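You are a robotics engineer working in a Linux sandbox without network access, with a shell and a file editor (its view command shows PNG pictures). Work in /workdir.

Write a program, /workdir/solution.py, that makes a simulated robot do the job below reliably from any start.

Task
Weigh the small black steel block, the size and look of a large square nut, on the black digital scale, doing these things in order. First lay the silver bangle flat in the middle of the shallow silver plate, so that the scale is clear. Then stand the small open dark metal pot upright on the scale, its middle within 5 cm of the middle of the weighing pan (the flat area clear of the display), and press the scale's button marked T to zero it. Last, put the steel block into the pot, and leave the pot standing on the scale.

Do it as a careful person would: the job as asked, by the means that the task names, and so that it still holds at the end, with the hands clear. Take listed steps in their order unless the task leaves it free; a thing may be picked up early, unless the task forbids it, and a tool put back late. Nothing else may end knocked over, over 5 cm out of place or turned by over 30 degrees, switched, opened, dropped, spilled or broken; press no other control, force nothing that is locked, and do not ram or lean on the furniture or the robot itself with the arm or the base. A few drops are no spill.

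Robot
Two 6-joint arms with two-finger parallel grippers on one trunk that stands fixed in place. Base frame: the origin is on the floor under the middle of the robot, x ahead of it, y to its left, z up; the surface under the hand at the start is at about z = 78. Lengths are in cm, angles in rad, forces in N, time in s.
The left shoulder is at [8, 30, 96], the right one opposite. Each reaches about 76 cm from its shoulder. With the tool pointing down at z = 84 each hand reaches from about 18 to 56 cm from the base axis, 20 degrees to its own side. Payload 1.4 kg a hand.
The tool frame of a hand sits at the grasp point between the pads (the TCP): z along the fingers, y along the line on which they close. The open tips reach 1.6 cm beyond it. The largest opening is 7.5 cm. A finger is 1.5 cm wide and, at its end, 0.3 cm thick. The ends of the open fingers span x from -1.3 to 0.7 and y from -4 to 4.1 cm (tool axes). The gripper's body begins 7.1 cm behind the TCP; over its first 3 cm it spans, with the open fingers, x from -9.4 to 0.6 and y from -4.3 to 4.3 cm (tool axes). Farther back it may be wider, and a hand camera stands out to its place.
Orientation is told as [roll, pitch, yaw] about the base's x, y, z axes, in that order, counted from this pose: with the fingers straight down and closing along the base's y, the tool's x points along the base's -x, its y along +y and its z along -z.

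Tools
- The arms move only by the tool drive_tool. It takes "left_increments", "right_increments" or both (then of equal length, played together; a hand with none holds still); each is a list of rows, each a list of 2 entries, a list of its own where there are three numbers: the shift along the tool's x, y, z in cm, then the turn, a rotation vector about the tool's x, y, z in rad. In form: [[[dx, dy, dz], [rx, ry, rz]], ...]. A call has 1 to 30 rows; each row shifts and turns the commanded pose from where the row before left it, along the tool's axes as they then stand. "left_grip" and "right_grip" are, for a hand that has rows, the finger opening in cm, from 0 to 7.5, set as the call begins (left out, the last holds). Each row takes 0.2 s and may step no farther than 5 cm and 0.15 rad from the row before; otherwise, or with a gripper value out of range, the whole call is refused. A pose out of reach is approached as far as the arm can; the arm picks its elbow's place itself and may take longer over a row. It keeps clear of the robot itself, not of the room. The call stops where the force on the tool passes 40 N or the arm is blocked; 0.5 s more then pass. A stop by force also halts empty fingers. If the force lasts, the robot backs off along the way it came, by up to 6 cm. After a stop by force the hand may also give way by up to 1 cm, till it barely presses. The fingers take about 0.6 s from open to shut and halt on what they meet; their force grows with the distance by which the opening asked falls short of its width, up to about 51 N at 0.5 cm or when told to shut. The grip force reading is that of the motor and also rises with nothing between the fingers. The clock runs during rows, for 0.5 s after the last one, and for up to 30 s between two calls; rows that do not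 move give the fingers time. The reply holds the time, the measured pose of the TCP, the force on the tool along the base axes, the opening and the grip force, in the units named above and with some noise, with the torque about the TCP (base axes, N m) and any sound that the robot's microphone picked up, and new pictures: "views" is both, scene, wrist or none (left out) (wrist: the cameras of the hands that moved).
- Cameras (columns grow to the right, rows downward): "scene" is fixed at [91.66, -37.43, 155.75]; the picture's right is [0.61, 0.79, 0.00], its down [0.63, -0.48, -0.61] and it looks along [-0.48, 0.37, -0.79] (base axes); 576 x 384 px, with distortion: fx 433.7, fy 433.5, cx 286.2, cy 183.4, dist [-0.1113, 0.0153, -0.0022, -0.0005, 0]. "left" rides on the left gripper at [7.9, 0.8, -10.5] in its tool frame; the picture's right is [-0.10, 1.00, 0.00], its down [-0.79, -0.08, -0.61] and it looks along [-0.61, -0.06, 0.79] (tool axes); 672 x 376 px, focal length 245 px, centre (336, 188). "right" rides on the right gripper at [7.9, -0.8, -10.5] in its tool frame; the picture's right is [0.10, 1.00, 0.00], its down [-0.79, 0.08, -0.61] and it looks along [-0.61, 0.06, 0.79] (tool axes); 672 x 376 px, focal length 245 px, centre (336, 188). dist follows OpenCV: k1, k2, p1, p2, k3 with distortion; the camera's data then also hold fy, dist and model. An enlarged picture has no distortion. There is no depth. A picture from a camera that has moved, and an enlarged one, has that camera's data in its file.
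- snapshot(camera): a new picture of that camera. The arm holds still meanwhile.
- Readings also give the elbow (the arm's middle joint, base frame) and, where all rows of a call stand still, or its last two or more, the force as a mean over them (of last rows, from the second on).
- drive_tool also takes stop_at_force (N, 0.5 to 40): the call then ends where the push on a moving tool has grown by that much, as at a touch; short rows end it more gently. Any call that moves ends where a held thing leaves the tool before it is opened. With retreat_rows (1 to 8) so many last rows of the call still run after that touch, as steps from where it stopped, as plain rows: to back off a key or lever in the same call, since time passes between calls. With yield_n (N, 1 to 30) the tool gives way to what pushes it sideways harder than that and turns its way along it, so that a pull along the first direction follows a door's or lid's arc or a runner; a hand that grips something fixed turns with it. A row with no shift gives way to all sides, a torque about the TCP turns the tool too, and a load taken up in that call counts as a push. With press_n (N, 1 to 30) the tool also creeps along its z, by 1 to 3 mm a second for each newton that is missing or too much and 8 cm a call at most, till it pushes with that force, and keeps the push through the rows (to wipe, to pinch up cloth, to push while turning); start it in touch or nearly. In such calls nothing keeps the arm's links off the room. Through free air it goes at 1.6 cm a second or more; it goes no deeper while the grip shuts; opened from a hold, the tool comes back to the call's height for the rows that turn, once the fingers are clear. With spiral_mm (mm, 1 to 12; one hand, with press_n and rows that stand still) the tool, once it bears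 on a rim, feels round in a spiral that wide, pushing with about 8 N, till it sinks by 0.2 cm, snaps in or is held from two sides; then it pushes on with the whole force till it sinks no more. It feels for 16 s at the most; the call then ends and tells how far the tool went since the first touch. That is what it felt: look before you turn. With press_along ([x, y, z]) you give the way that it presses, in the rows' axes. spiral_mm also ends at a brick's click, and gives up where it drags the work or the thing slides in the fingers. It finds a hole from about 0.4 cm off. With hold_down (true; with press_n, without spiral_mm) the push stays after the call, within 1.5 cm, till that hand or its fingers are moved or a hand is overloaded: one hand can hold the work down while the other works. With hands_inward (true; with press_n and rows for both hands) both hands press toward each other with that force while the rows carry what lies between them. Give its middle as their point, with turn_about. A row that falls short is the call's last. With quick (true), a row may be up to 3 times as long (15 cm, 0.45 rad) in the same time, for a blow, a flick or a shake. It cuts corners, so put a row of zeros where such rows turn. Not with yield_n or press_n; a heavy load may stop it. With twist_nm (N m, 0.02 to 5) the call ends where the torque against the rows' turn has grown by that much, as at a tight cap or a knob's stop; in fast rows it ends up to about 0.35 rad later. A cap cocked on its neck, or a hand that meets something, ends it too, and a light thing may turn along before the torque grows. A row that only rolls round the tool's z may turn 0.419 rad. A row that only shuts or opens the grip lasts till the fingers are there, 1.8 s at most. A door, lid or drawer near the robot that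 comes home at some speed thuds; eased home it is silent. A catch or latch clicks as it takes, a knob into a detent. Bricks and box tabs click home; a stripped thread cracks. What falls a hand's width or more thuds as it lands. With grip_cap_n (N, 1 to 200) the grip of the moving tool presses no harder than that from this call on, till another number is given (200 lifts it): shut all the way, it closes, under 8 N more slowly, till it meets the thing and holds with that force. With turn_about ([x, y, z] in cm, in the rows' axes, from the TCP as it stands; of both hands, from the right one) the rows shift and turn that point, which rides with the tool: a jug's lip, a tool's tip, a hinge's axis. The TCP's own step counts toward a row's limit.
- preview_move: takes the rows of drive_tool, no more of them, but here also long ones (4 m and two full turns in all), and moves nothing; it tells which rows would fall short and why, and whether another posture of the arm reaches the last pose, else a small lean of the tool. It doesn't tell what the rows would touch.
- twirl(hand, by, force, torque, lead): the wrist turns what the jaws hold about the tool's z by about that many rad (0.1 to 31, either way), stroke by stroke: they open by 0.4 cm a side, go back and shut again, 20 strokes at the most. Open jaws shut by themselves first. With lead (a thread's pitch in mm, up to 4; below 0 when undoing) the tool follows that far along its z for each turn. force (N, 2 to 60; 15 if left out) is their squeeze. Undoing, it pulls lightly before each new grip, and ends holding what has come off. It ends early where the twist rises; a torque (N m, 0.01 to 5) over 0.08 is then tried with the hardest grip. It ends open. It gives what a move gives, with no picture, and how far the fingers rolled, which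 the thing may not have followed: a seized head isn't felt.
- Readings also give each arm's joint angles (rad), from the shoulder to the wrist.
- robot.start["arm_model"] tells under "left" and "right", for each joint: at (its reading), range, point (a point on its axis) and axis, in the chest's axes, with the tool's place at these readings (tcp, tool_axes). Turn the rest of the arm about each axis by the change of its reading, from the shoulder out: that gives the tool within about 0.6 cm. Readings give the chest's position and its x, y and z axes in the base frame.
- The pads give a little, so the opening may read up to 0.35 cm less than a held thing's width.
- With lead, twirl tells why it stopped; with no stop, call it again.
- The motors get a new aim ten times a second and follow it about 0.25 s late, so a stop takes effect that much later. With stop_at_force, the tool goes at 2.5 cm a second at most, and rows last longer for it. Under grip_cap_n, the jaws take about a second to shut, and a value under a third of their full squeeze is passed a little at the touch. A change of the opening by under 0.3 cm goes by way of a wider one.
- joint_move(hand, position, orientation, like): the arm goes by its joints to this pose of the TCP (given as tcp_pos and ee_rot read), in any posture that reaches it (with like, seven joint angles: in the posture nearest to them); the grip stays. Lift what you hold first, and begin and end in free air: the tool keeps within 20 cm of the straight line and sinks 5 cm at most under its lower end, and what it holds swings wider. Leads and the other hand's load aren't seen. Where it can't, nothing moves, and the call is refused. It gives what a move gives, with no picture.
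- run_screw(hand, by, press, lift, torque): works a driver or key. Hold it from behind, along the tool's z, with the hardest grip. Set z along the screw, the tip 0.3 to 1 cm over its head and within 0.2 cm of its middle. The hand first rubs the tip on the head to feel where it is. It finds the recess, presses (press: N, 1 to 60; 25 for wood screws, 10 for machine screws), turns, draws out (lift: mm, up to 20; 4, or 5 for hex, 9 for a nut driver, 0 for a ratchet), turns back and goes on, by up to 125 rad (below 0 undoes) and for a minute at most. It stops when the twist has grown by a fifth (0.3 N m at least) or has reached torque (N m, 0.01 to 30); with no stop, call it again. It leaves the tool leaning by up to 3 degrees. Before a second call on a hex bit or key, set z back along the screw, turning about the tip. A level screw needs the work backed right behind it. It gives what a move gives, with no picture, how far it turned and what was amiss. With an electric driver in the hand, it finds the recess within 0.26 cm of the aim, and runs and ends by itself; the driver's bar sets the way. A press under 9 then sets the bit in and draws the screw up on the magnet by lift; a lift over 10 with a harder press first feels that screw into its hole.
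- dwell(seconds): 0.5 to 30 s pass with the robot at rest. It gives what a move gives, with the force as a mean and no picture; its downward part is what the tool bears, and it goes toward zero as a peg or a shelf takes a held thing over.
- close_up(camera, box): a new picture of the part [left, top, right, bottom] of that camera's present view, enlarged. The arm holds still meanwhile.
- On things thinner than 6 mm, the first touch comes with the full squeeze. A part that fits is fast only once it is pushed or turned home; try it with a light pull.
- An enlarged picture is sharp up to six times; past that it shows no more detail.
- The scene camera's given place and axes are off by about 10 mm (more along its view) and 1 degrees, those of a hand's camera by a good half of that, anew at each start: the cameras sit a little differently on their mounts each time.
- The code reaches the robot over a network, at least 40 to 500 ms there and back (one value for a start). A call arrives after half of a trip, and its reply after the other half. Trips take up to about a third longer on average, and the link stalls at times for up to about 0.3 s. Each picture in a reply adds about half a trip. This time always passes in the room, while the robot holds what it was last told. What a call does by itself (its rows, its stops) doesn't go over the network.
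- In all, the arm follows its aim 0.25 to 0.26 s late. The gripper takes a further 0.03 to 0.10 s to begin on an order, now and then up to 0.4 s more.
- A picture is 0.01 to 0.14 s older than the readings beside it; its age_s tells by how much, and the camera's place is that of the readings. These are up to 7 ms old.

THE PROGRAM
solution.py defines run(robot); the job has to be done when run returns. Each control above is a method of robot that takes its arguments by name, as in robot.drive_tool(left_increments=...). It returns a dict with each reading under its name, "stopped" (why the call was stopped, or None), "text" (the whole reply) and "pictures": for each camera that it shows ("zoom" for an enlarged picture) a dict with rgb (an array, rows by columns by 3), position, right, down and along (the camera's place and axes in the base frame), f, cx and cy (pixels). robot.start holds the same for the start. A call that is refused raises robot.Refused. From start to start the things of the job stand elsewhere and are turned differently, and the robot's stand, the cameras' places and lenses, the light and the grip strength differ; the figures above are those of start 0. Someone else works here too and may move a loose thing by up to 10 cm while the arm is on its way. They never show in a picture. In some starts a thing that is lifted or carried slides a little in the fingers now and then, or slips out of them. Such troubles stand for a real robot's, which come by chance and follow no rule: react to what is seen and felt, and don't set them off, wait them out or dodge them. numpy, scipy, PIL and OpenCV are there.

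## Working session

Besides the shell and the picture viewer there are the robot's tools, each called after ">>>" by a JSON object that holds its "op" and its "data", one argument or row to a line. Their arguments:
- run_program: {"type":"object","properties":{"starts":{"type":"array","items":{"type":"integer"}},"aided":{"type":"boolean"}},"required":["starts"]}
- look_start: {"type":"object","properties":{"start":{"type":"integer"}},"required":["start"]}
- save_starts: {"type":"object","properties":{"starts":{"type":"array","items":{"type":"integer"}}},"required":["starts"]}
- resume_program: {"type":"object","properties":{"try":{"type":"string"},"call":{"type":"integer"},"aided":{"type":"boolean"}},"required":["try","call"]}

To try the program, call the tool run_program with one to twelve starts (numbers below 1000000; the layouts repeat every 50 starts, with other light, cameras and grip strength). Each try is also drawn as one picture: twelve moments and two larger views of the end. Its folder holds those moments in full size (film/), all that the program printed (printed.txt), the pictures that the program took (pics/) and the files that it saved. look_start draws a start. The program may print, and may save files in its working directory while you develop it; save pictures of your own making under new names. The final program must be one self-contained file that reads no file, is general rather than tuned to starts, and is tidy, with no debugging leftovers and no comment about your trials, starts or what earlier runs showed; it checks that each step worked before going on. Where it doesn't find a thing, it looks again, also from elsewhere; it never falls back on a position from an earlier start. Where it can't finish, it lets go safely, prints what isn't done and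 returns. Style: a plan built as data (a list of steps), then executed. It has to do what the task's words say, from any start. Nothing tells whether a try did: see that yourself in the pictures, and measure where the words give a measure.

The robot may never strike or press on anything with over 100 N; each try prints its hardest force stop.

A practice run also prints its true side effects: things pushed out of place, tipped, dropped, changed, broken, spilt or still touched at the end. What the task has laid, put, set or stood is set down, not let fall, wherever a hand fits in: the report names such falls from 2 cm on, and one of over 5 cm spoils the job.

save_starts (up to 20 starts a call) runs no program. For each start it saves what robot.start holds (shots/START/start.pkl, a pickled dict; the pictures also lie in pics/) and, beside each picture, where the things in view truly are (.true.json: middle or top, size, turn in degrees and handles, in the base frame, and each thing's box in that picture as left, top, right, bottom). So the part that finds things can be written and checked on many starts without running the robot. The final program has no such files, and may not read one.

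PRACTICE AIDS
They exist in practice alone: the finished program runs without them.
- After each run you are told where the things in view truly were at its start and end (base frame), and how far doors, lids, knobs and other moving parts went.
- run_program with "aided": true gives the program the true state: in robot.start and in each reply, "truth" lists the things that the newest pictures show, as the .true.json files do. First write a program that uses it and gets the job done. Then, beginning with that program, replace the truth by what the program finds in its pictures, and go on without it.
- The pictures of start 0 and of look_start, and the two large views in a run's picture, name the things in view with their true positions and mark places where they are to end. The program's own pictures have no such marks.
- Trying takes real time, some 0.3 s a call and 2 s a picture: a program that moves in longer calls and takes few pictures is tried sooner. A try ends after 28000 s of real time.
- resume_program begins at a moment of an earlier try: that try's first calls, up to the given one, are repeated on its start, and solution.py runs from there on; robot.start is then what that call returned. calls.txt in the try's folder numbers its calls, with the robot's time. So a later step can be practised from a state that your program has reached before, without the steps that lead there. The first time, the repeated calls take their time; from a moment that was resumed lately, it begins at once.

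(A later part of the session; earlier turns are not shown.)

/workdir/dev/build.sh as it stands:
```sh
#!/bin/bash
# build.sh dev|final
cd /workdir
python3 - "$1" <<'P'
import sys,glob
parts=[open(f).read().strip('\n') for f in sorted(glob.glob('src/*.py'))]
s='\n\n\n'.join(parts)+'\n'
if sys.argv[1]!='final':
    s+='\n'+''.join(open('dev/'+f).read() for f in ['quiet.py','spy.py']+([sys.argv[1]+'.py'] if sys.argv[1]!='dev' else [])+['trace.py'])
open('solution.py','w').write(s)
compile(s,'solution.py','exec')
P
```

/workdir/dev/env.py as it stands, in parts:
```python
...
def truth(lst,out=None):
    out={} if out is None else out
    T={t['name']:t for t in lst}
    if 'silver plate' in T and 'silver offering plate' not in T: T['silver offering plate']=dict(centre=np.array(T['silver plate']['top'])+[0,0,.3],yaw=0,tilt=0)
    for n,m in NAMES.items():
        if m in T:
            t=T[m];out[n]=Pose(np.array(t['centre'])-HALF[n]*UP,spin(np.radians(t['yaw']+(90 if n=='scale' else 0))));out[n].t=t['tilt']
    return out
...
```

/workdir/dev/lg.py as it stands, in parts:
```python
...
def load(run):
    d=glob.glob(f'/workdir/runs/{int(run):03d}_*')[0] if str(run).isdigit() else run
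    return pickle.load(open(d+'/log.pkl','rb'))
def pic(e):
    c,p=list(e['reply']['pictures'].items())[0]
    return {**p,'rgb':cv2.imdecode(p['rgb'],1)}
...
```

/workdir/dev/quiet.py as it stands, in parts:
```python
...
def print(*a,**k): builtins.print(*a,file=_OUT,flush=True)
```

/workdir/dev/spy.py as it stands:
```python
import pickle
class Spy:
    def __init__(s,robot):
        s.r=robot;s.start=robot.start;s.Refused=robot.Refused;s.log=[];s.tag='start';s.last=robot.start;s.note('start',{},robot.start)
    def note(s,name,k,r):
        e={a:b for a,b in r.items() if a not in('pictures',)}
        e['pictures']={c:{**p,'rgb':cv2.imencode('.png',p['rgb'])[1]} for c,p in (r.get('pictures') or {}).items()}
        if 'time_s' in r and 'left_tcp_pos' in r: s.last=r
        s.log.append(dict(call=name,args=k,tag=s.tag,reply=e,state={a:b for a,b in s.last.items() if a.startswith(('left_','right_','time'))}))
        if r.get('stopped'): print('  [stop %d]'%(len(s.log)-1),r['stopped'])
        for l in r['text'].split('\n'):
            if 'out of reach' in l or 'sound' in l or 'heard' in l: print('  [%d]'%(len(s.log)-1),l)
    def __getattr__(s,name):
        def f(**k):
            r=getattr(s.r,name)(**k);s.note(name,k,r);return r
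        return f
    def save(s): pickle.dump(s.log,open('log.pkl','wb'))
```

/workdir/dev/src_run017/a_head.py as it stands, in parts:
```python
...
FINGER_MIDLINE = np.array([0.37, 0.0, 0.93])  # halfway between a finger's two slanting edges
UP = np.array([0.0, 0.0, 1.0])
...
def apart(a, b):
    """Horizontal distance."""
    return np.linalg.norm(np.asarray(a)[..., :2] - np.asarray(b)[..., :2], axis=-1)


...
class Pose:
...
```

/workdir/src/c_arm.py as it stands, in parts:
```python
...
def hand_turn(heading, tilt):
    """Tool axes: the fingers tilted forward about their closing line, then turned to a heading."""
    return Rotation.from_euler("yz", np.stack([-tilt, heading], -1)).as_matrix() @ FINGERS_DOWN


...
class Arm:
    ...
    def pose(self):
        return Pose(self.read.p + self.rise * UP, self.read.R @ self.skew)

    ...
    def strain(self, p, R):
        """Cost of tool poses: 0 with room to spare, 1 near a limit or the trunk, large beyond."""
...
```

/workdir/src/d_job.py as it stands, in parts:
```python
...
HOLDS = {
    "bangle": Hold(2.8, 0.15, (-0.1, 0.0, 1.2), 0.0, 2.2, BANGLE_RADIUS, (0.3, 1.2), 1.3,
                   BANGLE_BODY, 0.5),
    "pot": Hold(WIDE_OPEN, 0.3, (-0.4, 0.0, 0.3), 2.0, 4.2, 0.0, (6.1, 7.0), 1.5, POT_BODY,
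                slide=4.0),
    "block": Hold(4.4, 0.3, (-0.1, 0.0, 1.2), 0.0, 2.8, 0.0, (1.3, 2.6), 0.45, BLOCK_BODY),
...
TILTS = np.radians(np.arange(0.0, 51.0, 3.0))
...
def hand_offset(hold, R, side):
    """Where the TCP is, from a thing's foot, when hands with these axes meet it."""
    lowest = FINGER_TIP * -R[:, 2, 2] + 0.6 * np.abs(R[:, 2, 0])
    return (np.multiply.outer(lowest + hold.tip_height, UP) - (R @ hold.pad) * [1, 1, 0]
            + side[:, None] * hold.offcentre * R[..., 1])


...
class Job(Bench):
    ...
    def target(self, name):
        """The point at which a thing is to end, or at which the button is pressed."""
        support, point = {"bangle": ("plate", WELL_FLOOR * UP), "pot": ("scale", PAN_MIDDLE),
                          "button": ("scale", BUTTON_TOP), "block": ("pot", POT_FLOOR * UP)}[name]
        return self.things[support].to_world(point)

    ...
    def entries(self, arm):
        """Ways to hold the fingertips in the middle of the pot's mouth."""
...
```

```bash
cd /workdir && sed -n 1,330p src/d_job.py
```

```text
# ---------------------------------------------------------------------------------------------
# Knowing where things are
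# ---------------------------------------------------------------------------------------------

@dataclass
class Hold:
    """How the fingers meet a thing."""
    opening: float           # while approaching
    tilt: float              # preferred tilt of the fingers
    pad: tuple               # the tool point that goes over the grasp
    tip_height: float        # of the fingertips over the thing's foot
    hover: float             # height over the grasp from which the last look is taken
    offcentre: float = 0.0   # of the grasp, along the closing line
    widths: tuple = ()       # range of the opening with the thing well held
    slack: float = 0.0       # how far the fingers open to let go
    body: np.ndarray = None  # points on the thing
    drift: float = 1.5       # how far from the goal it may be set down
    slide: float = 0.0       # how far it can slide down and still be held


HOLDS = {
    "bangle": Hold(2.8, 0.15, (-0.1, 0.0, 1.2), 0.0, 2.2, BANGLE_RADIUS, (0.3, 1.2), 1.3,
                   BANGLE_BODY, 0.5),
    "pot": Hold(WIDE_OPEN, 0.3, (-0.4, 0.0, 0.3), 2.0, 4.2, 0.0, (6.1, 7.0), 1.5, POT_BODY,
                slide=4.0),
    "block": Hold(4.4, 0.3, (-0.1, 0.0, 1.2), 0.0, 2.8, 0.0, (1.3, 2.6), 0.45, BLOCK_BODY),
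    "button": Hold(0.0, 0.1, (0.0, 0.0, FINGER_TIP), 0.0, 1.8),
}
BLOCK_GRIP_HEIGHT = 0.7      # the block is held high, so that it reaches deep into the pot
POT_REACH = 3.3              # how deep the fingers go into the pot before they near its rim
TILTS = np.radians(np.arange(0.0, 51.0, 3.0))
HEADINGS = np.radians(np.arange(-105.0, 106.0, 7.5))
SEARCH_POSTS = np.array([[x, y, TABLE_Z] for x, y in
                         ((35, 15), (55, 20), (45, -5), (35, -25), (55, -30), (30, 35))])


def hand_offset(hold, R, side):
    """Where the TCP is, from a thing's foot, when hands with these axes meet it."""
    lowest = FINGER_TIP * -R[:, 2, 2] + 0.6 * np.abs(R[:, 2, 0])
    return (np.multiply.outer(lowest + hold.tip_height, UP) - (R @ hold.pad) * [1, 1, 0]
            + side[:, None] * hold.offcentre * R[..., 1])


class Bench:
    """The things on the bench, and the cameras and arms that find them."""

    def __init__(self, robot):
        self.robot = robot
        self.arms = [Arm(robot, side) for side in ("left", "right")]
        self.things = {}
        self.upset = {}                      # last places of things that may lean or have tumbled
        self.scene_error = np.zeros(3)       # of the fixed camera, as told by the hands' cameras
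        self.scene = View(robot.start["pictures"]["scene"])

    def others(self, *names):
        return {name: pose for name, pose in self.things.items() if name not in names}

    def last_place(self, name):
        return self.things.get(name) or self.upset.get(name)

    # Moves between the things.

    def travel(self, arm, goal):
        """Move the empty hand over all things to the goal."""
        arm.follow(route(self.things, arm.pose, goal, hand_points(arm.opening), 3.5), 3.5)

    def park(self, arm, heading=0.0, tilt=0.0):
        goal = Pose(arm.base * [1, 1, 0] + [16.0, 4.0 * arm.sign, TABLE_Z + 22.0],
                    hand_turn(np.array(heading * arm.sign), np.array(tilt)))
        if np.linalg.norm(goal.p - arm.pose.p) > 3.0 or np.abs(goal.R - arm.pose.R).max() > 0.15:
            self.travel(arm, goal)

    def viewpoint(self, arm, point, distance):
        """The cost and the pose of a hand that points at a place from this distance or more."""
        tilt, back = grid(TILTS, [distance, distance + 5.0, distance + 10.0, distance + 16.0])
        R = hand_turn(np.full_like(tilt, arm.bearing(point)), tilt)
        p = point - back[:, None] * R[..., 2]
        cost = arm.strain(p, R) + arm.crossing(point) + (tilt / 0.5) ** 2 + 0.2 * (back - distance)
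        return cost.min(), Pose(p[cost.argmin()], R[cost.argmin()])

    # The fixed camera.

    def scene_view(self, point=None):
        """A new picture of the whole scene, or an enlarged one round a point."""
        if point is None:
            view = View(self.robot.snapshot(camera="scene")["pictures"]["scene"])
        else:
            whole = np.array(self.scene.grey.shape[::-1])
            half = whole / 2 * min(self.scene.pixels_per_cm(point) / DETAIL, 1.0)
            middle = np.clip(self.scene.project(point + self.scene_error), half, whole - half)
            box = [int(edge) for edge in np.r_[middle - half, middle + half]]
            view = View(self.robot.close_up(camera="scene", box=box)["pictures"]["zoom"])
        view.eye = view.eye.shifted(-self.scene_error)
        return view

    def scene_guesses(self, name):
        """Places at which a thing may be: where it was, then what looks like it on the bench."""
        if self.last_place(name):
            yield self.last_place(name).p
        tried = []
        for rough in search(self.scene_view(), name, self.things, BENCH_MIDDLE, BENCH_RADIUS, count=8):
            fresh = all(apart(rough.pose.p, place) > 3.0 for place in tried)
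            if fresh and rough.merit > 0.75 * SHAPES[name].enough:
                tried.append(rough.pose.p)
                yield rough.pose.p

    def spot(self, name):
        """Look for a thing with the fixed camera. The scale's size also tells the camera's height."""
        doubt = {"scale": Doubt(1.5), "plate": Doubt(0.8)}.get(name, Doubt())
        upset = name in self.upset
        for guess in islice(self.scene_guesses(name), 4):
            view = self.scene_view(guess)
            match = best_match(view, name, self.things, guess, 10.0 if upset else NEARBY, doubt, upset)
            if match and name == "scale":
                self.things[name] = match.pose
                self.scene_error[2] += match.lift
            elif match:
                sight = match.apparent.p - view.eye.p
                self.things[name] = match.apparent.shifted(-match.lift * sight / sight[2])
            if match:
                return True
        return False

    # The hands' cameras.

    def measure_mount(self, arm):
        """Find where the camera sits on the hand, from the sight of its own fingertips."""
        arm.grip(WIDE_OPEN)
        spots = spots_around(np.zeros(3), 2.0, FINGERS.grid, np.arange(-2.0, 2.1, FINGERS.grid))
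        results = []
        for heading, tilt in ((0.0, 0.3), (0.0, 0.0), (-0.4, 0.45), (0.3, 0.45), (-0.4, 0.15)):
            self.park(arm, heading, tilt)
            view = View(arm.picture())
            view.eye = arm.read.inverse @ view.eye
            results += [(match.merit, match.apparent.inverse @ view.eye) for match in
                        (fit(view, FINGERS, guess, 0.0, False, Doubt(5.0, FINGERS.slant))
                         for guess in scan(view, FINGERS, spots, np.zeros(len(spots), int), False, 3))]
            merit, camera = max(results, key=lambda result: result[0])
            if merit > FINGERS.enough:
                break
        arm.camera = camera

    @staticmethod
    def hand_view(arm, picture, sought=None):
        """A picture from the hand, with the hand hidden, and its load too unless that is sought."""
        bodies = [finger_corners(arm.width, side, SEEN_FINGER_CUTS) for side in (-1, 1)]
        bodies.append(GRIPPER_BODY)
        if arm.load and arm.load.name not in ("bangle", sought):
            bodies.append(arm.load.points)
        return View(picture, arm.pose @ arm.camera).without(*map(arm.pose.to_world, bodies))

    def measure(self, arm, picture, name, around, radius, height_doubt):
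        """Find a thing in a hand's picture. Since it stands level, it also corrects the hand's pose."""
        doubt = Doubt(height_doubt, SHAPES[name].slant, arm.pose.p)
        match = best_match(self.hand_view(arm, picture), name, self.things, around, radius, doubt,
                           name in self.upset)
        if match:
            self.things[name] = match.pose
            arm.rise -= match.lift
            arm.skew = arm.read.R.T @ turn(-match.slant) @ arm.pose.R
        return bool(match)

    def sight(self, arm, name, around=None, radius=13.0):
        """Measure a thing with the hand's camera, after the support that it was last seen on."""
        around = self.things[name].p if around is None else around
        picture, height_doubt = arm.picture(), 0.3 if name == "block" else 0.8
        for support in self.others(name).keys() & SHAPES[name].supports:
            under = self.things[support]
            if (surface_height({support: under}, around) > TABLE_Z
                    and self.measure(arm, picture, support, under.p, radius, 0.8)):
                height_doubt = 0.25
        if name == "block" and on_scale(around):
            self.measure(arm, picture, "pot", self.things["pot"].p, NEARBY, height_doubt)
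        return self.measure(arm, picture, name, around, radius, height_doubt)

    def prepare(self, arm):
        """Before an arm's first work: measure its camera's mount, and level it on the scale."""
        if arm.camera is None:
            self.measure_mount(arm)
        if arm.levelled or "scale" not in self.things:
            return
        before = self.things["scale"].p
        for distance in (11.0, 17.0):
            self.travel(arm, self.viewpoint(arm, before + SCALE_HEIGHT * UP, distance)[1])
            arm.levelled = arm.levelled or self.sight(arm, "scale")
            if arm.levelled:
                break
        else:
            raise Setback(f"the {arm.side} hand does not see the scale")
        shift = self.things["scale"].p - before
        if not self.scene_error[:2].any() and np.linalg.norm(shift) < 6.0:
            self.scene_error -= shift
            for name, pose in self.others("scale").items():
                self.things[name] = pose.shifted(shift)

    def look_over(self, name, point, distance, radius):
        """Look for a thing round a point with the hand that gets there more easily."""
        arm = min(self.arms, key=lambda arm: self.viewpoint(arm, point, distance)[0])
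        self.prepare(arm)
        goal = self.viewpoint(arm, point, distance)[1]
        if not arm.can_reach(goal):
            return False
        self.travel(arm, goal)
        found = self.sight(arm, name, point, radius) or self.spot(name)
        self.park(arm)
        return found

    def locate(self, name):
        """Find a thing with the fixed camera, or else with the hands: at likely places, then all over."""
        likely = islice(self.scene_guesses(name), 2)
        if self.spot(name) or any(self.look_over(name, place, 11.0, 15.0) for place in likely):
            return
        self.things.pop(name, None)
        if not any(self.look_over(name, post, 18.0, 22.0) for post in SEARCH_POSTS):
            raise Lost(f"the {name} is nowhere to be seen")

    def display_is_zero(self, arm=None):
        """Read the display, by the hand's camera if an arm is given. None if it cannot be read."""
        scale = self.things["scale"]
        view = self.hand_view(arm, arm.picture()) if arm else self.scene_view(scale.p)
        match = best_match(view, "scale", self.things, scale.p, 4.0, Doubt(0.8, SHAPES["scale"].slant))
        return match and shows_zero(view, match.apparent)


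# ---------------------------------------------------------------------------------------------
# Handling
# ---------------------------------------------------------------------------------------------

@dataclass
class Load:
    name: str
    seat: Pose               # in the tool frame
    tilt: float              # of the fingers at the grasp
    origin: np.ndarray       # where it was taken from

    @property
    def points(self):
        return self.seat.to_world(HOLDS[self.name].body)


@dataclass
class Stance:
    cost: float
    pose: Pose
    tilt: float


class Job(Bench):
    def __init__(self, robot):
        super().__init__(robot)
        self.zeroed = False
        self.block_is_in = False
        self.handled = None                  # the thing of a carry that has not come to its end
        self.turns = Counter()               # how often each arm has been sent for each thing

    def target(self, name):
        """The point at which a thing is to end, or at which the button is pressed."""
        support, point = {"bangle": ("plate", WELL_FLOOR * UP), "pot": ("scale", PAN_MIDDLE),
                          "button": ("scale", BUTTON_TOP), "block": ("pot", POT_FLOOR * UP)}[name]
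        return self.things[support].to_world(point)

    # Choosing poses.

    def stances(self, arm, name, point, near=None, load=None):
        """Ways to meet a thing at a point, or to leave a load there, the best first."""
        hold = HOLDS[name]
        sides = (-1.0, 1.0) if hold.offcentre and not load else (1.0,)
        if name == "block" and not load:
            side, tilt, quarter, askew = grid(sides, TILTS, np.arange(4), [-0.2, 0.0, 0.2])
            heading = self.things[name].yaw + quarter * np.pi / 2 + askew
            swing = (heading - arm.bearing(point) + np.pi) % (2 * np.pi) - np.pi
            cost = 0.3 * swing ** 2 + 0.4 * (quarter % 2) + 5.0 * np.abs(askew)
        else:
            side, tilt, swing = grid(sides, [load.tilt] if load else TILTS, HEADINGS)
            cost = 0.3 * swing ** 2
        R = hand_turn(arm.bearing(point) + swing, tilt)
        if load:
            p = point - R @ load.seat.p
        else:
            lean = self.things.get(name, Pose(point)).lean
            p, R = point + hand_offset(hold, R, side) @ lean.T, lean @ R
        forward, sideways = np.arctan2(-R[:, 2, 0], -R[:, 2, 2]), R[:, 2, 1]
        cost += (((forward - hold.tilt) / 0.5) ** 2 + (sideways / 0.16) ** 2 + arm.crossing(point)
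                 + arm.strain(p, R) + arm.strain(p + (hold.hover + 2.0) * UP, R)
                 + 3.0 * (arm.clearance(p, R, SIGHT_LINE) < 0.5)
                 + crowding(self.others(name), p, R, hold.opening))
        if near:
            cost += 0.5 * np.abs(R - near.R).max((1, 2)) + 0.1 * apart(p, near.p)
        return [Stance(cost[k], Pose(p[k], R[k]), tilt[k]) for k in np.argsort(cost)]

    def entries(self, arm):
        """Ways to hold the fingertips in the middle of the pot's mouth."""
        mouth = self.things["pot"].p + POT_HEIGHT * UP
        tilt, swing = grid(TILTS[3:14], HEADINGS)
        R = hand_turn(arm.bearing(mouth) + swing, tilt)
        p = mouth - FINGER_TIP * R[..., 2]
        cost = (0.3 * swing ** 2 + ((tilt - np.arcsin(FINGER_MIDLINE[0])) / 0.2) ** 2
                + arm.crossing(mouth)
                + sum(arm.strain(p + depth * R @ FINGER_MIDLINE, R) for depth in (-4.0, 4.0)))
        return [Stance(cost[k], Pose(p[k], R[k]), tilt[k]) for k in np.argsort(cost)]

    def placings(self, arm, load, near=None):
        """Ways to leave a load at its target, the best first."""
        if load.name == "block":
            return self.entries(arm)
        return self.stances(arm, load.name, self.target(load.name), near, load)

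    def grasps(self, arm, name, near=None):
        """Grasps, the best first, each counted together with the placing that it allows."""
        thing, options = self.things[name], {}
        for grasp in self.stances(arm, name, thing.p, near):
            load = Load(name, grasp.pose.inverse @ thing, grasp.tilt, thing.p)
            kind = grasp.tilt, round(load.seat.p[1])
            if kind not in options:
                options[kind] = replace(grasp, cost=grasp.cost + self.placings(arm, load)[0].cost)
        return sorted(options.values(), key=lambda grasp: grasp.cost)

    @staticmethod
    def reachable(arm, stances):
        """The first of the stances at which the robot itself says that the arm can come down."""
        for stance in stances[:3] + stances[3:30:4]:
            if arm.can_reach(stance.pose.shifted(6.0 * UP), stance.pose):
                return stance
        raise Setback(f"the {arm.side} arm cannot get there")

    def choose_arm(self, name, options):
        """The arm with the best of the options (arm -> stances). Earlier turns count against it."""
        costs = {arm: options(arm)[0].cost + self.turns[arm, name] for arm in self.arms}
        arm, other = sorted(costs, key=costs.get)
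        try:
```

```bash
cd /workdir && sed -n 330,640p src/d_job.py
```

```text
        try:
            self.reachable(arm, options(arm))
        except Setback:
            arm = other
        self.turns[arm, name] += 1
        return arm

    # Taking and leaving.

    def approach(self, arm, name, hold, options):
        """Come to hover over a stance, looking at the thing from afar and then from close by.

        Where these looks miss it, a look from higher up tells whether it has moved or is just hidden.
        """
        self.prepare(arm)
        arm.grip(hold.opening)
        stance, close, hidden = self.reachable(arm, options(arm)), False, False
        for _ in range(8):
            if close:
                arm.steer(stance.pose.shifted(hold.hover * UP))
            else:
                back = -5.5 * stance.pose.R[:, 2]
                self.travel(arm, stance.pose.shifted((hold.hover - 1.0) * UP + back))
            if not self.sight(arm, name) and not hidden:
                expected = self.things[name].p
                self.travel(arm, self.viewpoint(arm, expected, 16.0)[1])
                if not self.sight(arm, name, radius=20.0):
                    raise Setback(f"the {name} is not where it was")
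                hidden = apart(self.things[name].p, expected) < 1.5
                stance, close = self.reachable(arm, options(arm)), False
                continue
            before, stance = stance.pose, self.reachable(arm, options(arm, stance.pose))
            settled = (apart(before.p, stance.pose.p) < 1.5
                       and np.abs(before.R - stance.pose.R).max() < 0.3)
            if close and settled:
                arm.steer(stance.pose.shifted(hold.hover * UP))
                return stance
            close = settled
        raise Setback(f"the {name} does not keep its place")

    def look_between_fingers(self, arm, name):
        self.measure(arm, arm.picture(), name, self.things[name].p, 2.0, 0.15)

    def pick(self, arm, name):
        hold = HOLDS[name]
        grasp = self.approach(arm, name, hold, lambda arm, near=None: self.grasps(arm, name, near))
        touched = arm.feel(grasp.pose, 0.0 if hold.tip_height else 1.8)
        if arm.pose.p[2] > grasp.pose.p[2] + 1.6:
            raise Setback(f"the fingers landed on the {name}")
        if touched and not hold.tip_height:
            arm.rise += grasp.pose.p[2] - arm.pose.p[2]
        if name == "block":
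            aimed_at = self.things[name].p
            arm.steer(grasp.pose.shifted(BLOCK_GRIP_HEIGHT * UP), 0.2)
            self.look_between_fingers(arm, name)
            arm.steer(grasp.pose.shifted(self.things[name].p - aimed_at + BLOCK_GRIP_HEIGHT * UP), 0.2)
        arm.grip(0.0)
        if not hold.widths[0] < arm.width < hold.widths[1]:
            arm.grip(hold.opening)
            raise Setback(f"the fingers did not close well on the {name}")
        if name != "block":
            self.look_between_fingers(arm, name)
        arm.load = Load(name, arm.pose.inverse @ self.things[name], grasp.tilt, self.things[name].p)

    def haul(self, arm, goal):
        """Carry the load low over the things to the goal, in legs that allow for the arm's sag.

        A load that can slide goes in short legs. Returns by how much its slides have raised the goal.
        """
        points = np.vstack([hand_points(arm.width), arm.load.points])
        poses = route(self.others(arm.load.name), arm.pose, goal, points, 1.6)
        leg = 2 if HOLDS[arm.load.name].slide else 7
        arm.steer(poses[0], 0.6)
        raised = self.keep_aloft(arm)
        for first in range(1, len(poses), leg):
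            arm.follow([pose.shifted(raised * UP) for pose in poses[first:first + leg]], 2.0)
            raised += self.keep_aloft(arm)
        return raised

    def keep_aloft(self, arm):
        """Raise the hand by as much as its load is seen to have slid down. Returns that height."""
        self.check_load(arm)
        load, raised = arm.load, 0.0
        shape, most = SHAPES[load.name], HOLDS[load.name].slide
        while raised < most:
            view, seated = self.hand_view(arm, arm.picture(), load.name), arm.pose @ load.seat
            spots = spots_around(seated.p, 2.1, shape.grid, np.arange(0.0, -most, -shape.grid))
            turns = np.zeros(len(spots), int)
            matches = [fit(view, shape, guess, 0.0, dark, Doubt(0.3, 0.05)) for dark in (False, True)
                       for guess in [seated, *scan(view, shape, spots, turns, dark, 4)]]
            best = max(matches, key=lambda match: match.merit - (match.apparent.tilt > 0.35))
            sink = seated.p[2] - best.apparent.p[2]
            if best.merit < shape.enough or sink < 0.6:
                break
            load.seat = Pose(arm.pose.to_local(best.apparent.p), load.seat.R)
            arm.steer(arm.pose.shifted(sink * UP), 0.6)
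            self.check_load(arm)
            raised += sink
        return raised

    @staticmethod
    def check_load(arm):
        if arm.width < HOLDS[arm.load.name].widths[0]:
            raise Setback(f"the {arm.load.name} has slipped from the fingers")

    def bring(self, arm, support):
        """Carry the load to its target and measure the support there. Returns the placing."""
        load = arm.load
        place = self.reachable(arm, self.placings(arm, load))
        for _ in range(4):
            self.haul(arm, place.pose.shifted(2.6 * UP))
            if not self.sight(arm, support) and not self.spot(support):
                raise Setback(f"the {support} is not where it was")
            if load.name == "block" and not self.is_placed("pot", POT_LEEWAY):
                raise Setback("the pot has left the middle of the pan")
            before, place = place.pose, self.reachable(arm, self.placings(arm, load, place.pose))
            if apart(before.p, place.pose.p) < 1.5:
                return place.pose
        raise Setback(f"the {support} does not keep its place")

    def release(self, arm, way=UP):
        """Let go, from a little farther back if the fingers are hemmed in, and draw them away."""
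        self.check_load(arm)
        hold = HOLDS[arm.load.name]
        opening = min(arm.width + hold.slack, WIDE_OPEN)
        for _ in range(3):
            arm.grip(opening)
            if arm.width > opening - 0.2:
                break
            arm.grip(0.0)
            arm.back_off(way, 0.4)
        else:
            raise Setback("the fingers have no room to open")
        arm.load = None
        arm.drive([arm.aim.shifted((hold.hover + 3.0) * way)], 1.2)

    def set_down(self, arm, goal):
        """Lower the load till it rests, once more if the hand drifts on the way, and let go."""
        name, drift = arm.load.name, np.zeros(3)
        for _ in range(2):
            arm.steer(goal.shifted(2.0 * UP - drift))
            if not arm.feel(goal.shifted(-drift), 2.0):
                raise Setback(f"the {name} met no ground")
            drift = (arm.pose.p - goal.p) * [1, 1, 0]
            if np.linalg.norm(drift) < HOLDS[name].drift:
                break
        self.things[name] = Pose(arm.pose.to_world(arm.load.seat.p))
        self.things[name].p[2] = surface_height(self.others(name), self.things[name].p)
        self.release(arm)

    def lower_into_pot(self, arm, entry):
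        """Take the block as deep as the fingers fit with room to open, and let go there."""
        way = entry.R @ FINGER_MIDLINE
        arm.steer(entry.shifted(-2.0 * way))
        touched = arm.feel(entry.shifted(POT_REACH * way), 0.0, way)
        if (arm.pose.p - entry.p) @ way < 1.8:
            raise Setback("the fingers caught on the pot's rim")
        if touched:
            arm.back_off(-way, 0.4)
        self.release(arm, -way)
        self.block_is_in = True

    def clear_hand(self, arm):
        """Put back what the hand still holds, and take the hand away."""
        load = arm.load
        if load and arm.width <= 0.2:
            self.things[load.name] = Pose(arm.pose.to_world(load.seat.p) * [1, 1, 0] + TABLE_Z * UP)
        elif load:
            try:
                goal = self.reachable(arm, self.stances(arm, load.name, load.origin, load=load)).pose
                raised = self.haul(arm, goal.shifted(2.6 * UP))
                self.set_down(arm, goal.shifted(raised * UP))
            except Setback:
                if arm.width > 0.2:
                    arm.feel(Pose(arm.pose.p * [1, 1, 0] + TABLE_Z * UP), 0.0)
                    arm.grip(arm.width + HOLDS[load.name].slack)
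        arm.load = None
        self.park(arm)

    def clear_hands(self):
        for arm in self.arms:
            self.clear_hand(arm)

    # The steps' actions and checks.

    def carry(self, step):
        arm = self.choose_arm(step.thing, lambda arm: self.grasps(arm, step.thing))
        self.handled = step.thing
        self.pick(arm, step.thing)
        if step.thing == "pot" and not self.block_is_in:
            self.zeroed = False
        goal = self.bring(arm, step.support)
        if step.thing == "block":
            self.lower_into_pot(arm, goal)
        else:
            self.set_down(arm, goal)
        self.handled = None
        self.upset.pop(step.thing, None)

    def press(self, step):
        def presses(arm, near=None):
            return self.stances(arm, step.thing, self.target(step.thing), near)

        arm = self.choose_arm(step.thing, presses)
        button = self.approach(arm, step.support, HOLDS[step.thing], presses).pose
        arm.heard.clear()
        arm.feel(button, 1.5)
        if "click" not in arm.heard:
            arm.nudge(-1.4 * UP)
        arm.drive([arm.as_read(button).shifted(UP - 6.0 * button.R[:, 2])], 1.5)
        self.robot.dwell(seconds=3.0)
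        for reader in (arm, None):
            self.zeroed = self.display_is_zero(reader)
            if self.zeroed is not None:
                return
            self.park(arm)
        self.zeroed = "click" in arm.heard

    def is_placed(self, name, leeway):
        return apart(self.things[name].p, self.target(name)) < leeway and self.things[name].tilt < 0.1

    def rests_on_support(self, step, leeway):
        """Where the thing seems a little off, a hand looks at it and its support from close by."""
        if not self.is_placed(step.thing, leeway) and self.is_placed(step.thing, leeway + 2.5):
            self.look_over(step.thing, self.things[step.thing].p, 11.0, NEARBY)
        return self.is_placed(step.thing, leeway)

    def is_zeroed(self, step, leeway):
        return self.zeroed

    def is_weighed(self, step, leeway):
        return self.block_is_in

    def survey(self):
        """Find all things anew. A block that the scale feels is on the pan or else in the pot."""
        if self.handled in self.things:
            self.upset[self.handled] = self.things.pop(self.handled)
        self.handled = None
        for name in ("scale", "plate", "pot", "bangle"):
            self.locate(name)
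        if self.block_is_in:
            self.things.pop("block", None)
            self.block_is_in = not self.display_is_zero()
        elif ("block" in self.upset and self.zeroed and self.is_placed("pot", POT_LEEWAY)
              and self.display_is_zero() is False):
            pan = self.target("pot")
            self.things["block"] = Pose(pan)
            self.block_is_in = not (self.spot("block") or self.look_over("block", pan, 16.0, 14.0))
            return
        if not self.block_is_in:
            self.locate("block")


# ---------------------------------------------------------------------------------------------
# The plan
# ---------------------------------------------------------------------------------------------

@dataclass(frozen=True)
class Step:
    words: str
    thing: str
    support: str
    action: Callable
    check: Callable
    aim: float = 0.0         # greatest distance from the target at which the step counts as done
    leeway: float = 0.0      # the same, once it has counted as done or was done over


POT_LEEWAY = 4.0
ATTEMPTS, SETBACKS = 6, 18   # the most for one step, and in all

PLAN = [
    Step("lay the bangle flat in the middle of the plate", "bangle", "plate",
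         Job.carry, Job.rests_on_support, 1.0, 1.8),
    Step("stand the pot on the middle of the weighing pan", "pot", "scale",
         Job.carry, Job.rests_on_support, 2.5, POT_LEEWAY),
    Step("press T to zero the scale", "button", "scale", Job.press, Job.is_zeroed),
    Step("put the steel block into the pot", "block", "pot", Job.carry, Job.is_weighed),
]


def run(robot):
    """Carry out the first step that does not hold, and look again, until all of them hold."""
    job, attempts, setbacks, done = Job(robot), Counter(), 0, []

    def holds(step):
        return step.check(job, step, step.leeway if step in done or attempts[step] > 1 else step.aim)

    while setbacks < SETBACKS:
        try:
            job.clear_hands()
            job.survey()
            done = list(filter(holds, PLAN))
            step = next((step for step in PLAN if step not in done), None)
            if step is None:
                print("Done: the block is in the pot on the zeroed scale.")
                return
            if attempts[step] >= ATTEMPTS:
                break
            attempts[step] += 1
            print(f"Step: {step.words}")
            step.action(job, step)
        except (Setback, robot.Refused) as setback:
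            print(f"Setback: {setback}")
            setbacks += SETBACKS // 3 if isinstance(setback, Lost) else 1
    try:
        job.clear_hands()
    except (Setback, robot.Refused) as setback:
        print(f"The hands are not clear: {setback}")
    print("Not done: " + "; ".join(step.words for step in PLAN if step not in done))
```

```bash
cd /workdir && cat dev/reach.py && cat dev/sum.sh && cat dev/trace.py && cat dev/exp6.py dev/exp5.py && ls runs | tail -30
```

```text
from env import *
import os
lay={}
for d in sorted(glob.glob('runs/0[12]*')):
    n=int(d.split('start')[1])%50
    if n in lay or not os.path.exists(d+'/log.pkl'): continue
    L=load(d);T={}
    for e in L[:120]:
        if not isinstance(e,dict): break
        for k,v in truth(e['reply'].get('truth') or []).items(): T.setdefault(k,v)
    if len(T)==5: lay[n]=(T,L[0]['reply'])
class R: pass
def margin(job,arm,name,T,which):
    # how much farther out the pick place / the target may lie before the best option has a pose beyond reach
    for extra in np.arange(0,6.1,.5):
        job.things={k:Pose(v.p.copy(),v.R) for k,v in T.items()}
        key=name if which=='pick' else {'bangle':'plate','pot':'scale','block':'pot'}[name]
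        out=unit((job.things[key].p-arm.base)*[1,1,0]);job.things[key]=job.things[key].shifted(extra*out)
        g=job.grasps(arm,name)[0];pl=job.placings(arm,Load(name,g.pose.inverse@job.things[name],g.tilt,None))[0]
        worst=max(arm.strain(P.p+h*UP,P.R) for P in(g.pose,pl.pose) for h in(0,6))
        if worst>5.5: return extra
    return 9
for n,(T,start) in sorted(lay.items()):
    r=R();r.start={**start,'pictures':{'scene':pic(dict(reply=dict(pictures={'scene':start['pictures']['scene']})))}};job=Job(r);row=[]
    T=dict(T)
    for name in('bangle','pot','block'):
        job.things=T;arm=min(job.arms,key=lambda a:job.grasps(a,name)[0].cost);tgt=job.target(name)
        m=[margin(job,arm,name,T,w) for w in('pick','place')]
        if min(m)<5: row.append(f'{name} {arm.side} {m}')
        T={**T,name:Pose(tgt)}
    if row: print(n,row)
print(sorted(lay))
#!/bin/bash
# sum.sh RUN [pattern]
for d in $(ls -d /workdir/runs/$(printf %03d $1)_* | sort -V); do echo "== $(basename $d) $(tail -1 $d/out.txt) steps $(grep -c ^Step $d/out.txt) miss $(grep -c MISS $d/out.txt) $(grep -E '^Done|^Not' $d/out.txt | cut -c1-60)"; grep -E "Setback|stop|reach|Error|thud${2:+|$2}" $d/out.txt | cut -c1-130 | head -${3:-8}; done


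# ---- dev tracing (not part of the final program)
import traceback, time as _time
np.set_printoptions(precision=2, suppress=True, linewidth=200)
_NAMES={'scale':'scale','bangle':'silver bangle','plate':'silver offering plate','pot':'punch pot','block':'steel die block'}
_HALF={'scale':.9,'bangle':.42,'plate':.8,'pot':2.75,'block':.8}
_T={};_S={}
def _truth(r):
    T={t['name']:t for t in r.get('truth') or []}
    for n,m in _NAMES.items():
        if m in T:
            t=T[m];P=np.array(t['centre'])-_HALF[n]*UP
            a=_S.get('job') and [a for a in _S['job'].arms if a.load and a.load.name==n]
            if n in _T and not a and (np.linalg.norm(P-_T[n])>.3 or t['tilt']>4) and (_T.get(n+'t')!=t['tilt'] or np.linalg.norm(P-_T[n])>.3): print('   true',n,_T[n],'->',P,'tilt',t['tilt'])
            _T[n]=P;_T[n+'t']=t['tilt']
_note=Spy.note
def _n(s,name,k,r): _note(s,name,k,r);_truth(r)
Spy.note=_n
_search=search
def search(view,name,things,around,radius,doubt=Doubt(),count=3,upset=False):
    t=_time.process_time();M=_search(view,name,things,around,radius,doubt,count,upset);spy=_S['spy']
    i=max(k for k,e in enumerate(spy.log) if e['reply']['pictures'])
    spy.log[i].setdefault('seen',[]).append(dict(name=name,eye=(view.eye.p,view.eye.R),hidden=cv2.imencode('.png',view.hidden)[1],things={k:(v.p,v.R) for k,v in things.items()},around=around,radius=radius,doubt=(doubt.height,doubt.slant,doubt.pivot),best=M and (M[0].apparent.p,M[0].apparent.R,M[0].merit),true=dict(_T)))
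    if not M: print('  [%d] %s nothing'%(i,name));return M
    m=M[0];o=max([q.merit for q in M if apart(q.pose.p,m.pose.p)>.8]+[0])
    print('  [%d] %-6s %-6s m%.2f v%.2f n%.2f'%(i,list(spy.log[i]['reply']['pictures'])[0],name,m.merit,m.visible,o),'err' if name in _T else 'at',(m.pose.p-_T.get(name,0)),('lift %.2f slant %s'%(m.lift,np.degrees(m.slant[:2]).round(1))) if doubt.pivot is not None else '',('UP %.0f %.0fs'%(np.degrees(m.pose.tilt),_time.process_time()-t)) if upset else '','MISS' if m.merit<SHAPES[name].enough else '')
    return M
_feel=Arm.feel
def _f(a,goal,beyond,way=-UP):
    r=_feel(a,goal,beyond,way);print('  [%d] feel'%(len(_S['spy'].log)-1),r,a.pose.p-goal.p,'rise %.2f'%a.rise);return r
Arm.feel=_f
_grip=Arm.grip
def _g(a,o):
    _grip(a,o)
    if o==0 and a.width>.1: print('  [%d] grip'%(len(_S['spy'].log)-1),a.side,a.width,'tilt %.0f'%np.degrees(np.pi-a.pose.tilt),'r %.0f'%apart(a.pose.p,a.base))
Arm.grip=_g
_mm=Bench.measure_mount
def _m(b,a):
    n=len(_S['spy'].log);_mm(b,a);print('  mount',a.side,a.camera.p,'calls',len(_S['spy'].log)-n)
Bench.measure_mount=_m
_sz=shows_zero
def shows_zero(v,s):
    r=_sz(v,s);print('  zero?',r);return r
_init=Job.__init__
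def _i(j,r): _init(j,r);_S['job']=j
Job.__init__=_i
_run=run
def run(robot):
    spy=_S['spy']=Spy(robot)
    try: _run(spy)
    except Exception: print(traceback.format_exc())
    finally: print('calls',len(spy.log),'time',spy.last.get('time_s'));spy.save()
_ka=Job.keep_aloft
def _k(j,a):
    r=_ka(j,a)
    if a.load.name=='pot' and 'pot' in _T:
        P=(a.pose@a.load.seat).p;under=surface_height(j.others('pot'),P,3.3)
        print('  [%d] aloft raised %.2f  believed-true'%(len(_S['spy'].log)-1,r),P-_T['pot'],'true gap %.1f'%(_T['pot'][2]-under),'RAISED' if r else '')
    return r
Job.keep_aloft=_k
# ---- dev: let the pot slide in the fingers (open for a moment, shut again) before a random leg
import random as _random
_SL={}
_follow=Arm.follow
def _fo(a,poses,step):
    job=_S['job']
    if a.load and a.load.name=='pot' and not _SL.get('done'):
        if 'rng' not in _SL:
            _SL['rng']=g=_random.Random(int(job.scene.grey.sum()));_SL['gap']=g.uniform(-6,12);_SL['part']=g.uniform(0,1)
        P=a.pose.to_world(a.load.seat.p)
        gap=(np.abs(job.things['scale'].to_local(P)[:2])-SCALE_HALF).max()-POT_RADIUS
        if gap<_SL['gap']+2:
            _SL['done']=1
            _follow(a,[a.pose.toward(poses[-1],_SL['part'])],step)
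            z=_T['pot'].copy();a.grip(a.width+.5);a.grip(0.0);a.picture()
            print('SLID gap %.1f part %.2f'%(gap,_SL['part']),z,'->',_T['pot'],'tilt',_T.get('pott'),'w',a.width)
            return _follow(a,poses[-1:],step)
    _follow(a,poses,step)
Arm.follow=_fo
# ---- dev: drop the pot at the scale's edge (twice), then the block over the pan, the bangle at an edge
import random as _random
_DROP={}
_follow=Arm.follow
def _gap(job,n,P):
    if n=='bangle' and _DROP['plate']: return apart(P,job.things['plate'].p)-4.0
    return (np.abs(job.things['scale'].to_local(P)[:2])-SCALE_HALF).max() if n!='block' else apart(P,job.things['pot'].p)
def _fo(a,poses,step):
    job=_S['job']
    if 'rng' not in _DROP:
        _DROP['rng']=g=_random.Random(int(job.scene.grey.sum()));_DROP['plate']=g.random()<.6
        _DROP['f']={'bangle':[g.uniform(0,6) if _DROP['plate'] else g.uniform(0,2.5)],'pot':[g.uniform(0,2.8)],'block':[g.uniform(4.5,12)]}
    if a.load and _DROP['f'].get(a.load.name):
        n=a.load.name;d=_DROP['f'][n][0];s=-1 if n=='bangle' and not _DROP['plate'] else 1
        last=a.pose
        for k,p in enumerate(poses):
            for f in np.arange(0,1.01,.1):
                q=last.toward(p,f)
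                if s*(_gap(job,n,q.to_world(a.load.seat.p))-d)<=0:
                    _DROP['f'][n].pop(0);_follow(a,poses[:k]+[q],step);a.grip(a.width+1.2);a.drive([a.aim.shifted(7*UP)],1.5);a.grip(0.0)
                    job.scene_view();print('DROPPED',n,'%.2f'%d,'at',_T.get(n),'tilt',_T.get(n+'t'),'scale-local',job.things['scale'].to_local(_T.get(n)))
                    raise Setback('injected slip')
            last=p
    _follow(a,poses,step)
Arm.follow=_fo
017_start22
017_start23
017_start24
017_start25
017_start26
017_start27
017_start28
017_start29
017_start30
017_start31
018_start27
019_start27
020_start127
020_start177
020_start227
020_start70
020_start74
020_start77
020_start78
020_start80
021_start120
021_start121
021_start122
021_start123
021_start124
021_start125
021_start130
021_start131
021_start227
021_start277
```

```bash
cd /workdir && dev/build.sh final && cat dev/env.py | head -30 && time python3 dev/reach.py
```

```text
import sys,glob,pickle,json,time
sys.path.insert(0,'/workdir/dev')
from lg import *
exec(''.join(open(f).read() for f in sorted(glob.glob('/workdir/src/*.py'))))
np.set_printoptions(precision=2,suppress=True,linewidth=200)
NAMES={'scale':'scale','bangle':'silver bangle','plate':'silver offering plate','pot':'punch pot','block':'steel die block'}
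HALF={'scale':.9,'bangle':.42,'plate':.8,'pot':2.75,'block':.8}
def truth(lst,out=None):
    out={} if out is None else out
    T={t['name']:t for t in lst}
    if 'silver plate' in T and 'silver offering plate' not in T: T['silver offering plate']=dict(centre=np.array(T['silver plate']['top'])+[0,0,.3],yaw=0,tilt=0)
    for n,m in NAMES.items():
        if m in T:
            t=T[m];out[n]=Pose(np.array(t['centre'])-HALF[n]*UP,spin(np.radians(t['yaw']+(90 if n=='scale' else 0))));out[n].t=t['tilt']
    return out
def shot(i):
    s=pickle.load(open(f'/workdir/shots/{i}/start.pkl','rb'));T={}
    for c in('left','right','scene'): truth(json.load(open(f'/workdir/shots/{i}/pics/000_{c}.true.json'))['things'],T)
    return s,T
def readpose(r,h): return Pose(np.array(r[h+'_tcp_pos'],float),Rotation.from_euler('xyz',r[h+'_ee_rot']).as_matrix()@FINGERS_DOWN)
def overlay(rgb,view,items,k=3,box=None,pad=15,gamma=.7):
    uvs=[]
    for name,pose,dark in items:
        e=SHAPES[name].edges(pose.to_local(view.eye.p),dark);uvs.append(view.project(pose.to_world(e.points)))
    u=np.vstack(uvs);H,W=rgb.shape[:2]
    x0,y0,x1,y1=box or (int(np.clip(u[:,0].min()-pad,0,W-20)),int(np.clip(u[:,1].min()-pad,0,H-20)),int(np.clip(u[:,0].max()+pad,20,W)),int(np.clip(u[:,1].max()+pad,20,H)))
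    k=min(560/(x1-x0),336/(y1-y0))
    im=cv2.resize((255*(rgb[y0:y1,x0:x1]/255.)**gamma).astype(np.uint8),None,fx=k,fy=k,interpolation=cv2.INTER_CUBIC)
    for p in u:
        q=((p-[x0,y0]+.5)*k-.5).round().astype(int)
0 ['block left [9, np.float64(2.5)]']
1 ['block left [9, np.float64(2.5)]']
3 ['bangle left [np.float64(3.0), np.float64(3.0)]']
11 ['pot right [np.float64(4.0), 9]', 'block left [9, np.float64(1.5)]']
16 ['block right [np.float64(6.0), np.float64(3.0)]']
25 ['pot right [9, np.float64(3.5)]', 'block left [9, np.float64(4.0)]']
27 ['pot right [9, np.float64(2.0)]', 'block left [9, np.float64(1.0)]']
28 ['block left [9, np.float64(4.5)]']
[0, 1, 2, 3, 4, 5, 6, 7, 8, 9, 10, 11, 12, 13, 14, 15, 16, 17, 18, 19, 20, 21, 22, 23, 24, 25, 27, 28, 30, 31]
real	3m14.359s
user	3m2.037s
sys	0m12.239s
```

```bash
cd /workdir && cat > dev/lays.py <<'E'
from env import *
import os
if not os.path.exists('dev/lays.pkl'):
    lay={}
    for d in sorted(glob.glob('runs/0[12]*')):
        n=int(d.split('start')[1])%50
        if n in lay or not os.path.exists(d+'/log.pkl'): continue
        L=load(d);T={}
        for e in L[:120]:
            if not isinstance(e,dict): break
            for k,v in truth(e['reply'].get('truth') or []).items(): T.setdefault(k,v)
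        if len(T)==5:
            start=L[0]['reply']
            lay[n]=({k:(v.p,v.R) for k,v in T.items()},{**start,'pictures':{'scene':pic(dict(reply=dict(pictures={'scene':start['pictures']['scene']})))}})
    pickle.dump(lay,open('dev/lays.pkl','wb'))
lay={n:({k:Pose(*v) for k,v in T.items()},s) for n,(T,s) in pickle.load(open('dev/lays.pkl','rb')).items()}
class R: pass
def mkjob(n):
    r=R();r.start=lay[n][1];job=Job(r);job.things=dict(lay[n][0]);return job
if __name__=='__main__':
    for n in sorted(lay):
        job=mkjob(n);T=job.things;pan=job.target('pot')
        d=lambda p:'(%4.0f,%4.0f) L%2.0f R%2.0f'%(p[0],p[1],*[apart(p,a.base) for a in job.arms])
        print('%2d'%n,'pan',d(pan),'| pot',d(T['pot'].p),'| blk',d(T['block'].p),'| plate',d(T['plate'].p),'| yaw %.0f'%np.degrees(T['scale'].yaw),job.arms[0].base)
E
python3 dev/lays.py
```

```text
 0 pan (  49,  -7) L56 R49 | pot (  59, -30) L80 R53 | blk (  41,  21) L36 R62 | plate (  64,  20) L59 R77 | yaw 0 [ 5.99 30.   95.97]
 1 pan (  59,   0) L61 R61 | pot (  61, -28) L80 R55 | blk (  45,  25) L39 R67 | plate (  66,  26) L60 R83 | yaw 0 [ 6.   30.   96.01]
 2 pan (  38,  -5) L47 R40 | pot (  50, -19) L66 R46 | blk (  24,  11) L26 R45 | plate (  45,  24) L39 R67 | yaw 0 [ 6.   30.   95.98]
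 3 pan (  49, -20) L66 R44 | pot (  45, -42) L82 R41 | blk (  28, -10) L46 R29 | plate (  67,   3) L66 R69 | yaw 0 [ 6.   30.   95.98]
 4 pan (  49, -10) L58 R47 | pot (  52, -26) L73 R47 | blk (  36,  17) L33 R56 | plate (  58,  12) L55 R66 | yaw 0 [ 6.01 30.01 96.01]
 5 pan (  32,   0) L39 R39 | pot (  42, -18) L60 R38 | blk (  21,  18) L19 R50 | plate (  42,  33) L36 R72 | yaw 0 [ 6.01 29.99 96.  ]
 6 pan (  52,  -5) L57 R52 | pot (  54, -20) L70 R49 | blk (  30,   4) L36 R42 | plate (  58,  23) L52 R74 | yaw 0 [ 5.99 29.99 96.01]
 7 pan (  40,   5) L42 R49 | pot (  44, -14) L58 R41 | blk (  33,  17) L30 R54 | plate (  46,  37) L40 R78 | yaw 0 [ 6.01 29.99 96.02]
 8 pan (  49, -13) L61 R46 | pot (  57, -43) L89 R53 | blk (  39,   4) L42 R47 | plate (  54,  15) L50 R66 | yaw 0 [ 6.   30.   95.99]
 9 pan (  55, -10) L63 R53 | pot (  54, -28) L75 R48 | blk (  44,   9) L43 R55 | plate (  55,  22) L49 R71 | yaw 0 [ 6.   30.   95.99]
10 pan (  49, -14) L61 R46 | pot (  43, -36) L76 R38 | blk (  36,  16) L34 R55 | plate (  55,  18) L51 R69 | yaw 0 [ 6.   30.   96.01]
11 pan (  55,   0) L57 R57 | pot (  68, -16) L77 R64 | blk (  44,  27) L39 R69 | plate (  61,  19) L56 R74 | yaw 0 [ 5.99 29.98 95.99]
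12 pan (  35,   0) L42 R42 | pot (  55, -12) L65 R52 | blk (  22,  21) L19 R54 | plate (  45,  33) L39 R74 | yaw 0 [ 5.99 30.01 96.  ]
13 pan (  35,  -5) L46 R38 | pot (  39, -28) L67 R33 | blk (  27,   9) L30 R44 | plate (  39,  29) L33 R67 | yaw 0 [ 6.   29.99 96.01]
14 pan (  42,   0) L47 R47 | pot (  43, -19) L61 R38 | blk (  34,  12) L33 R50 | plate (  44,  30) L39 R71 | yaw 0 [ 6.   30.01 96.  ]
15 pan (  49,   0) L52 R53 | pot (  68, -19) L79 R63 | blk (  28,  11) L29 R47 | plate (  56,  23) L50 R72 | yaw 0 [ 5.99 29.99 95.98]
16 pan (  58,  -5) L62 R57 | pot (  62, -24) L77 R56 | blk (  56,   7) L55 R62 | plate (  50,  23) L44 R68 | yaw 0 [ 6.01 30.02 96.01]
17 pan (  49,  -9) L58 R48 | pot (  55, -38) L84 R50 | blk (  40,   7) L41 R50 | plate (  67,  11) L64 R73 | yaw 0 [ 6.01 30.02 96.  ]
18 pan (  43,   0) L48 R48 | pot (  59,  -6) L64 R58 | blk (  41,  15) L38 R57 | plate (  53,  33) L47 R79 | yaw 0 [ 5.99 30.   95.99]
19 pan (  52,   0) L55 R55 | pot (  58, -30) L79 R52 | blk (  28,  19) L25 R54 | plate (  60,  29) L55 R80 | yaw 0 [ 6.   30.02 96.  ]
20 pan (  44,   1) L47 R49 | pot (  45, -18) L62 R40 | blk (  22,  14) L23 R47 | plate (  37,  31) L31 R68 | yaw 0 [ 6.01 30.   95.99]
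21 pan (  42,   0) L47 R47 | pot (  44, -22) L64 R38 | blk (  31,  22) L26 R58 | plate (  49,  23) L44 R68 | yaw 0 [ 6.   29.99 96.02]
22 pan (  49,  -7) L57 R49 | pot (  59, -32) L81 R53 | blk (  37,   9) L38 R50 | plate (  54,  23) L48 R71 | yaw 0 [ 5.99 29.99 96.  ]
23 pan (  41,  -5) L49 R43 | pot (  37, -27) L65 R31 | blk (  38,  18) L34 R57 | plate (  50,  23) L45 R69 | yaw 0 [ 5.99 30.   95.99]
24 pan (  44,  -4) L51 R46 | pot (  44, -26) L68 R38 | blk (  23,  20) L19 R53 | plate (  44,  18) L40 R61 | yaw 0 [ 5.99 29.99 96.01]
25 pan (  60,   5) L59 R64 | pot (  58, -13) L67 R55 | blk (  43,  32) L37 R72 | plate (  62,  31) L56 R82 | yaw 0 [ 6.02 29.99 96.  ]
27 pan (  62,   5) L61 R66 | pot (  64, -22) L78 R59 | blk (  45,  29) L39 R71 | plate (  63,  27) L57 R80 | yaw 0 [ 6.01 30.   95.99]
28 pan (  53,   0) L56 R56 | pot (  48, -18) L64 R44 | blk (  56,  12) L53 R65 | plate (  56,  29) L50 R77 | yaw 0 [ 5.99 30.   96.  ]
30 pan (  49, -10) L58 R47 | pot (  68, -19) L79 R63 | blk (  32,   3) L38 R42 | plate (  44,  18) L40 R61 | yaw 0 [ 6.01 30.   96.  ]
31 pan (  55,   5) L55 R60 | pot (  54, -23) L71 R48 | blk (  36,  17) L33 R56 | plate (  68,  33) L63 R89 | yaw 0 [ 6.   29.99 96.02]
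```

```bash
cd /workdir && cat > dev/reach2.py <<'E'
from lays import *
job=mkjob(27);arm=job.arms[0]
print(arm.limits)
for d in (54,56,58,60,62,64,66,68,70):
    job.things['pot']=Pose(np.r_[arm.base[:2]+d*np.array([np.cos(-.4),np.sin(-.4)]),79.8])
    e=job.entries(arm)
    s=e[0];way=s.pose.R@FINGER_MIDLINE
    print(d,'cost %.2f tilt %.0f'%(s.cost,np.degrees(s.tilt)),'strain', np.array([arm.strain(s.pose.p+v,s.pose.R) for v in (6*UP,3.5*UP,-2*way,0*UP,3.3*way,-5.8*way)]))
print('pot placing')
for tilt in TILTS[5::2]:
  row=[]
  for d in (58,60,62,64,66,68,70):
    R=hand_turn(np.array([0.]),np.array([tilt]));p=np.r_[arm.base[:2]+[d,0],79.8]+hand_offset(HOLDS['pot'],R,np.ones(1))
    row.append(max(arm.strain(p+h*UP,R)[0] for h in(0,6)))
  print('%.0f'%np.degrees(tilt),np.array(row))
E
python3 dev/reach2.py
```

```text
[[-2.58  3.02]
 [-1.54  2.06]
 [ 0.    0.  ]
 [ 0.03  3.05]
 [-1.54  1.54]
 [ 0.03  3.11]
 [-2.06  2.06]]
54 cost 0.04 tilt 24 strain [0.18 0.   0.   0.   0.   0.08]
56 cost 0.22 tilt 27 strain [0.43 0.04 0.   0.   0.   0.14]
58 cost 0.59 tilt 30 strain [0.8  0.2  0.   0.   0.   0.22]
60 cost 1.15 tilt 33 strain [3.38 0.49 0.08 0.04 0.02 0.31]
62 cost 2.18 tilt 36 strain [9.02 0.93 0.25 0.23 0.28 0.43]
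64 cost 3.78 tilt 39 strain [15.02  5.87  0.55  0.61  0.88  0.58]
66 cost 40.73 tilt 39 strain [37.72 28.19 16.17 17.43 21.48 16.22]
68 cost 88.33 tilt 39 strain [62.24 52.35 39.56 41.16 45.83 39.09]
70 cost 139.66 tilt 39 strain [88.57 78.34 64.82 66.75 72.07 63.79]
pot placing
15 [ 65.41  91.99 120.39 150.64 182.74 216.7  252.51]
21 [ 32.81  57.01  83.04 110.9  140.6  172.15 205.55]
27 [  2.86  24.7   48.36  73.84 101.16 130.33 161.35]
33 [  0.     0.6   16.76  39.91  64.89  91.72 120.39]
39 [ 0.    0.    0.21  9.46 32.16 56.71 83.1 ]
45 [ 0.    0.    0.    0.03  3.25 25.61 49.82]
```

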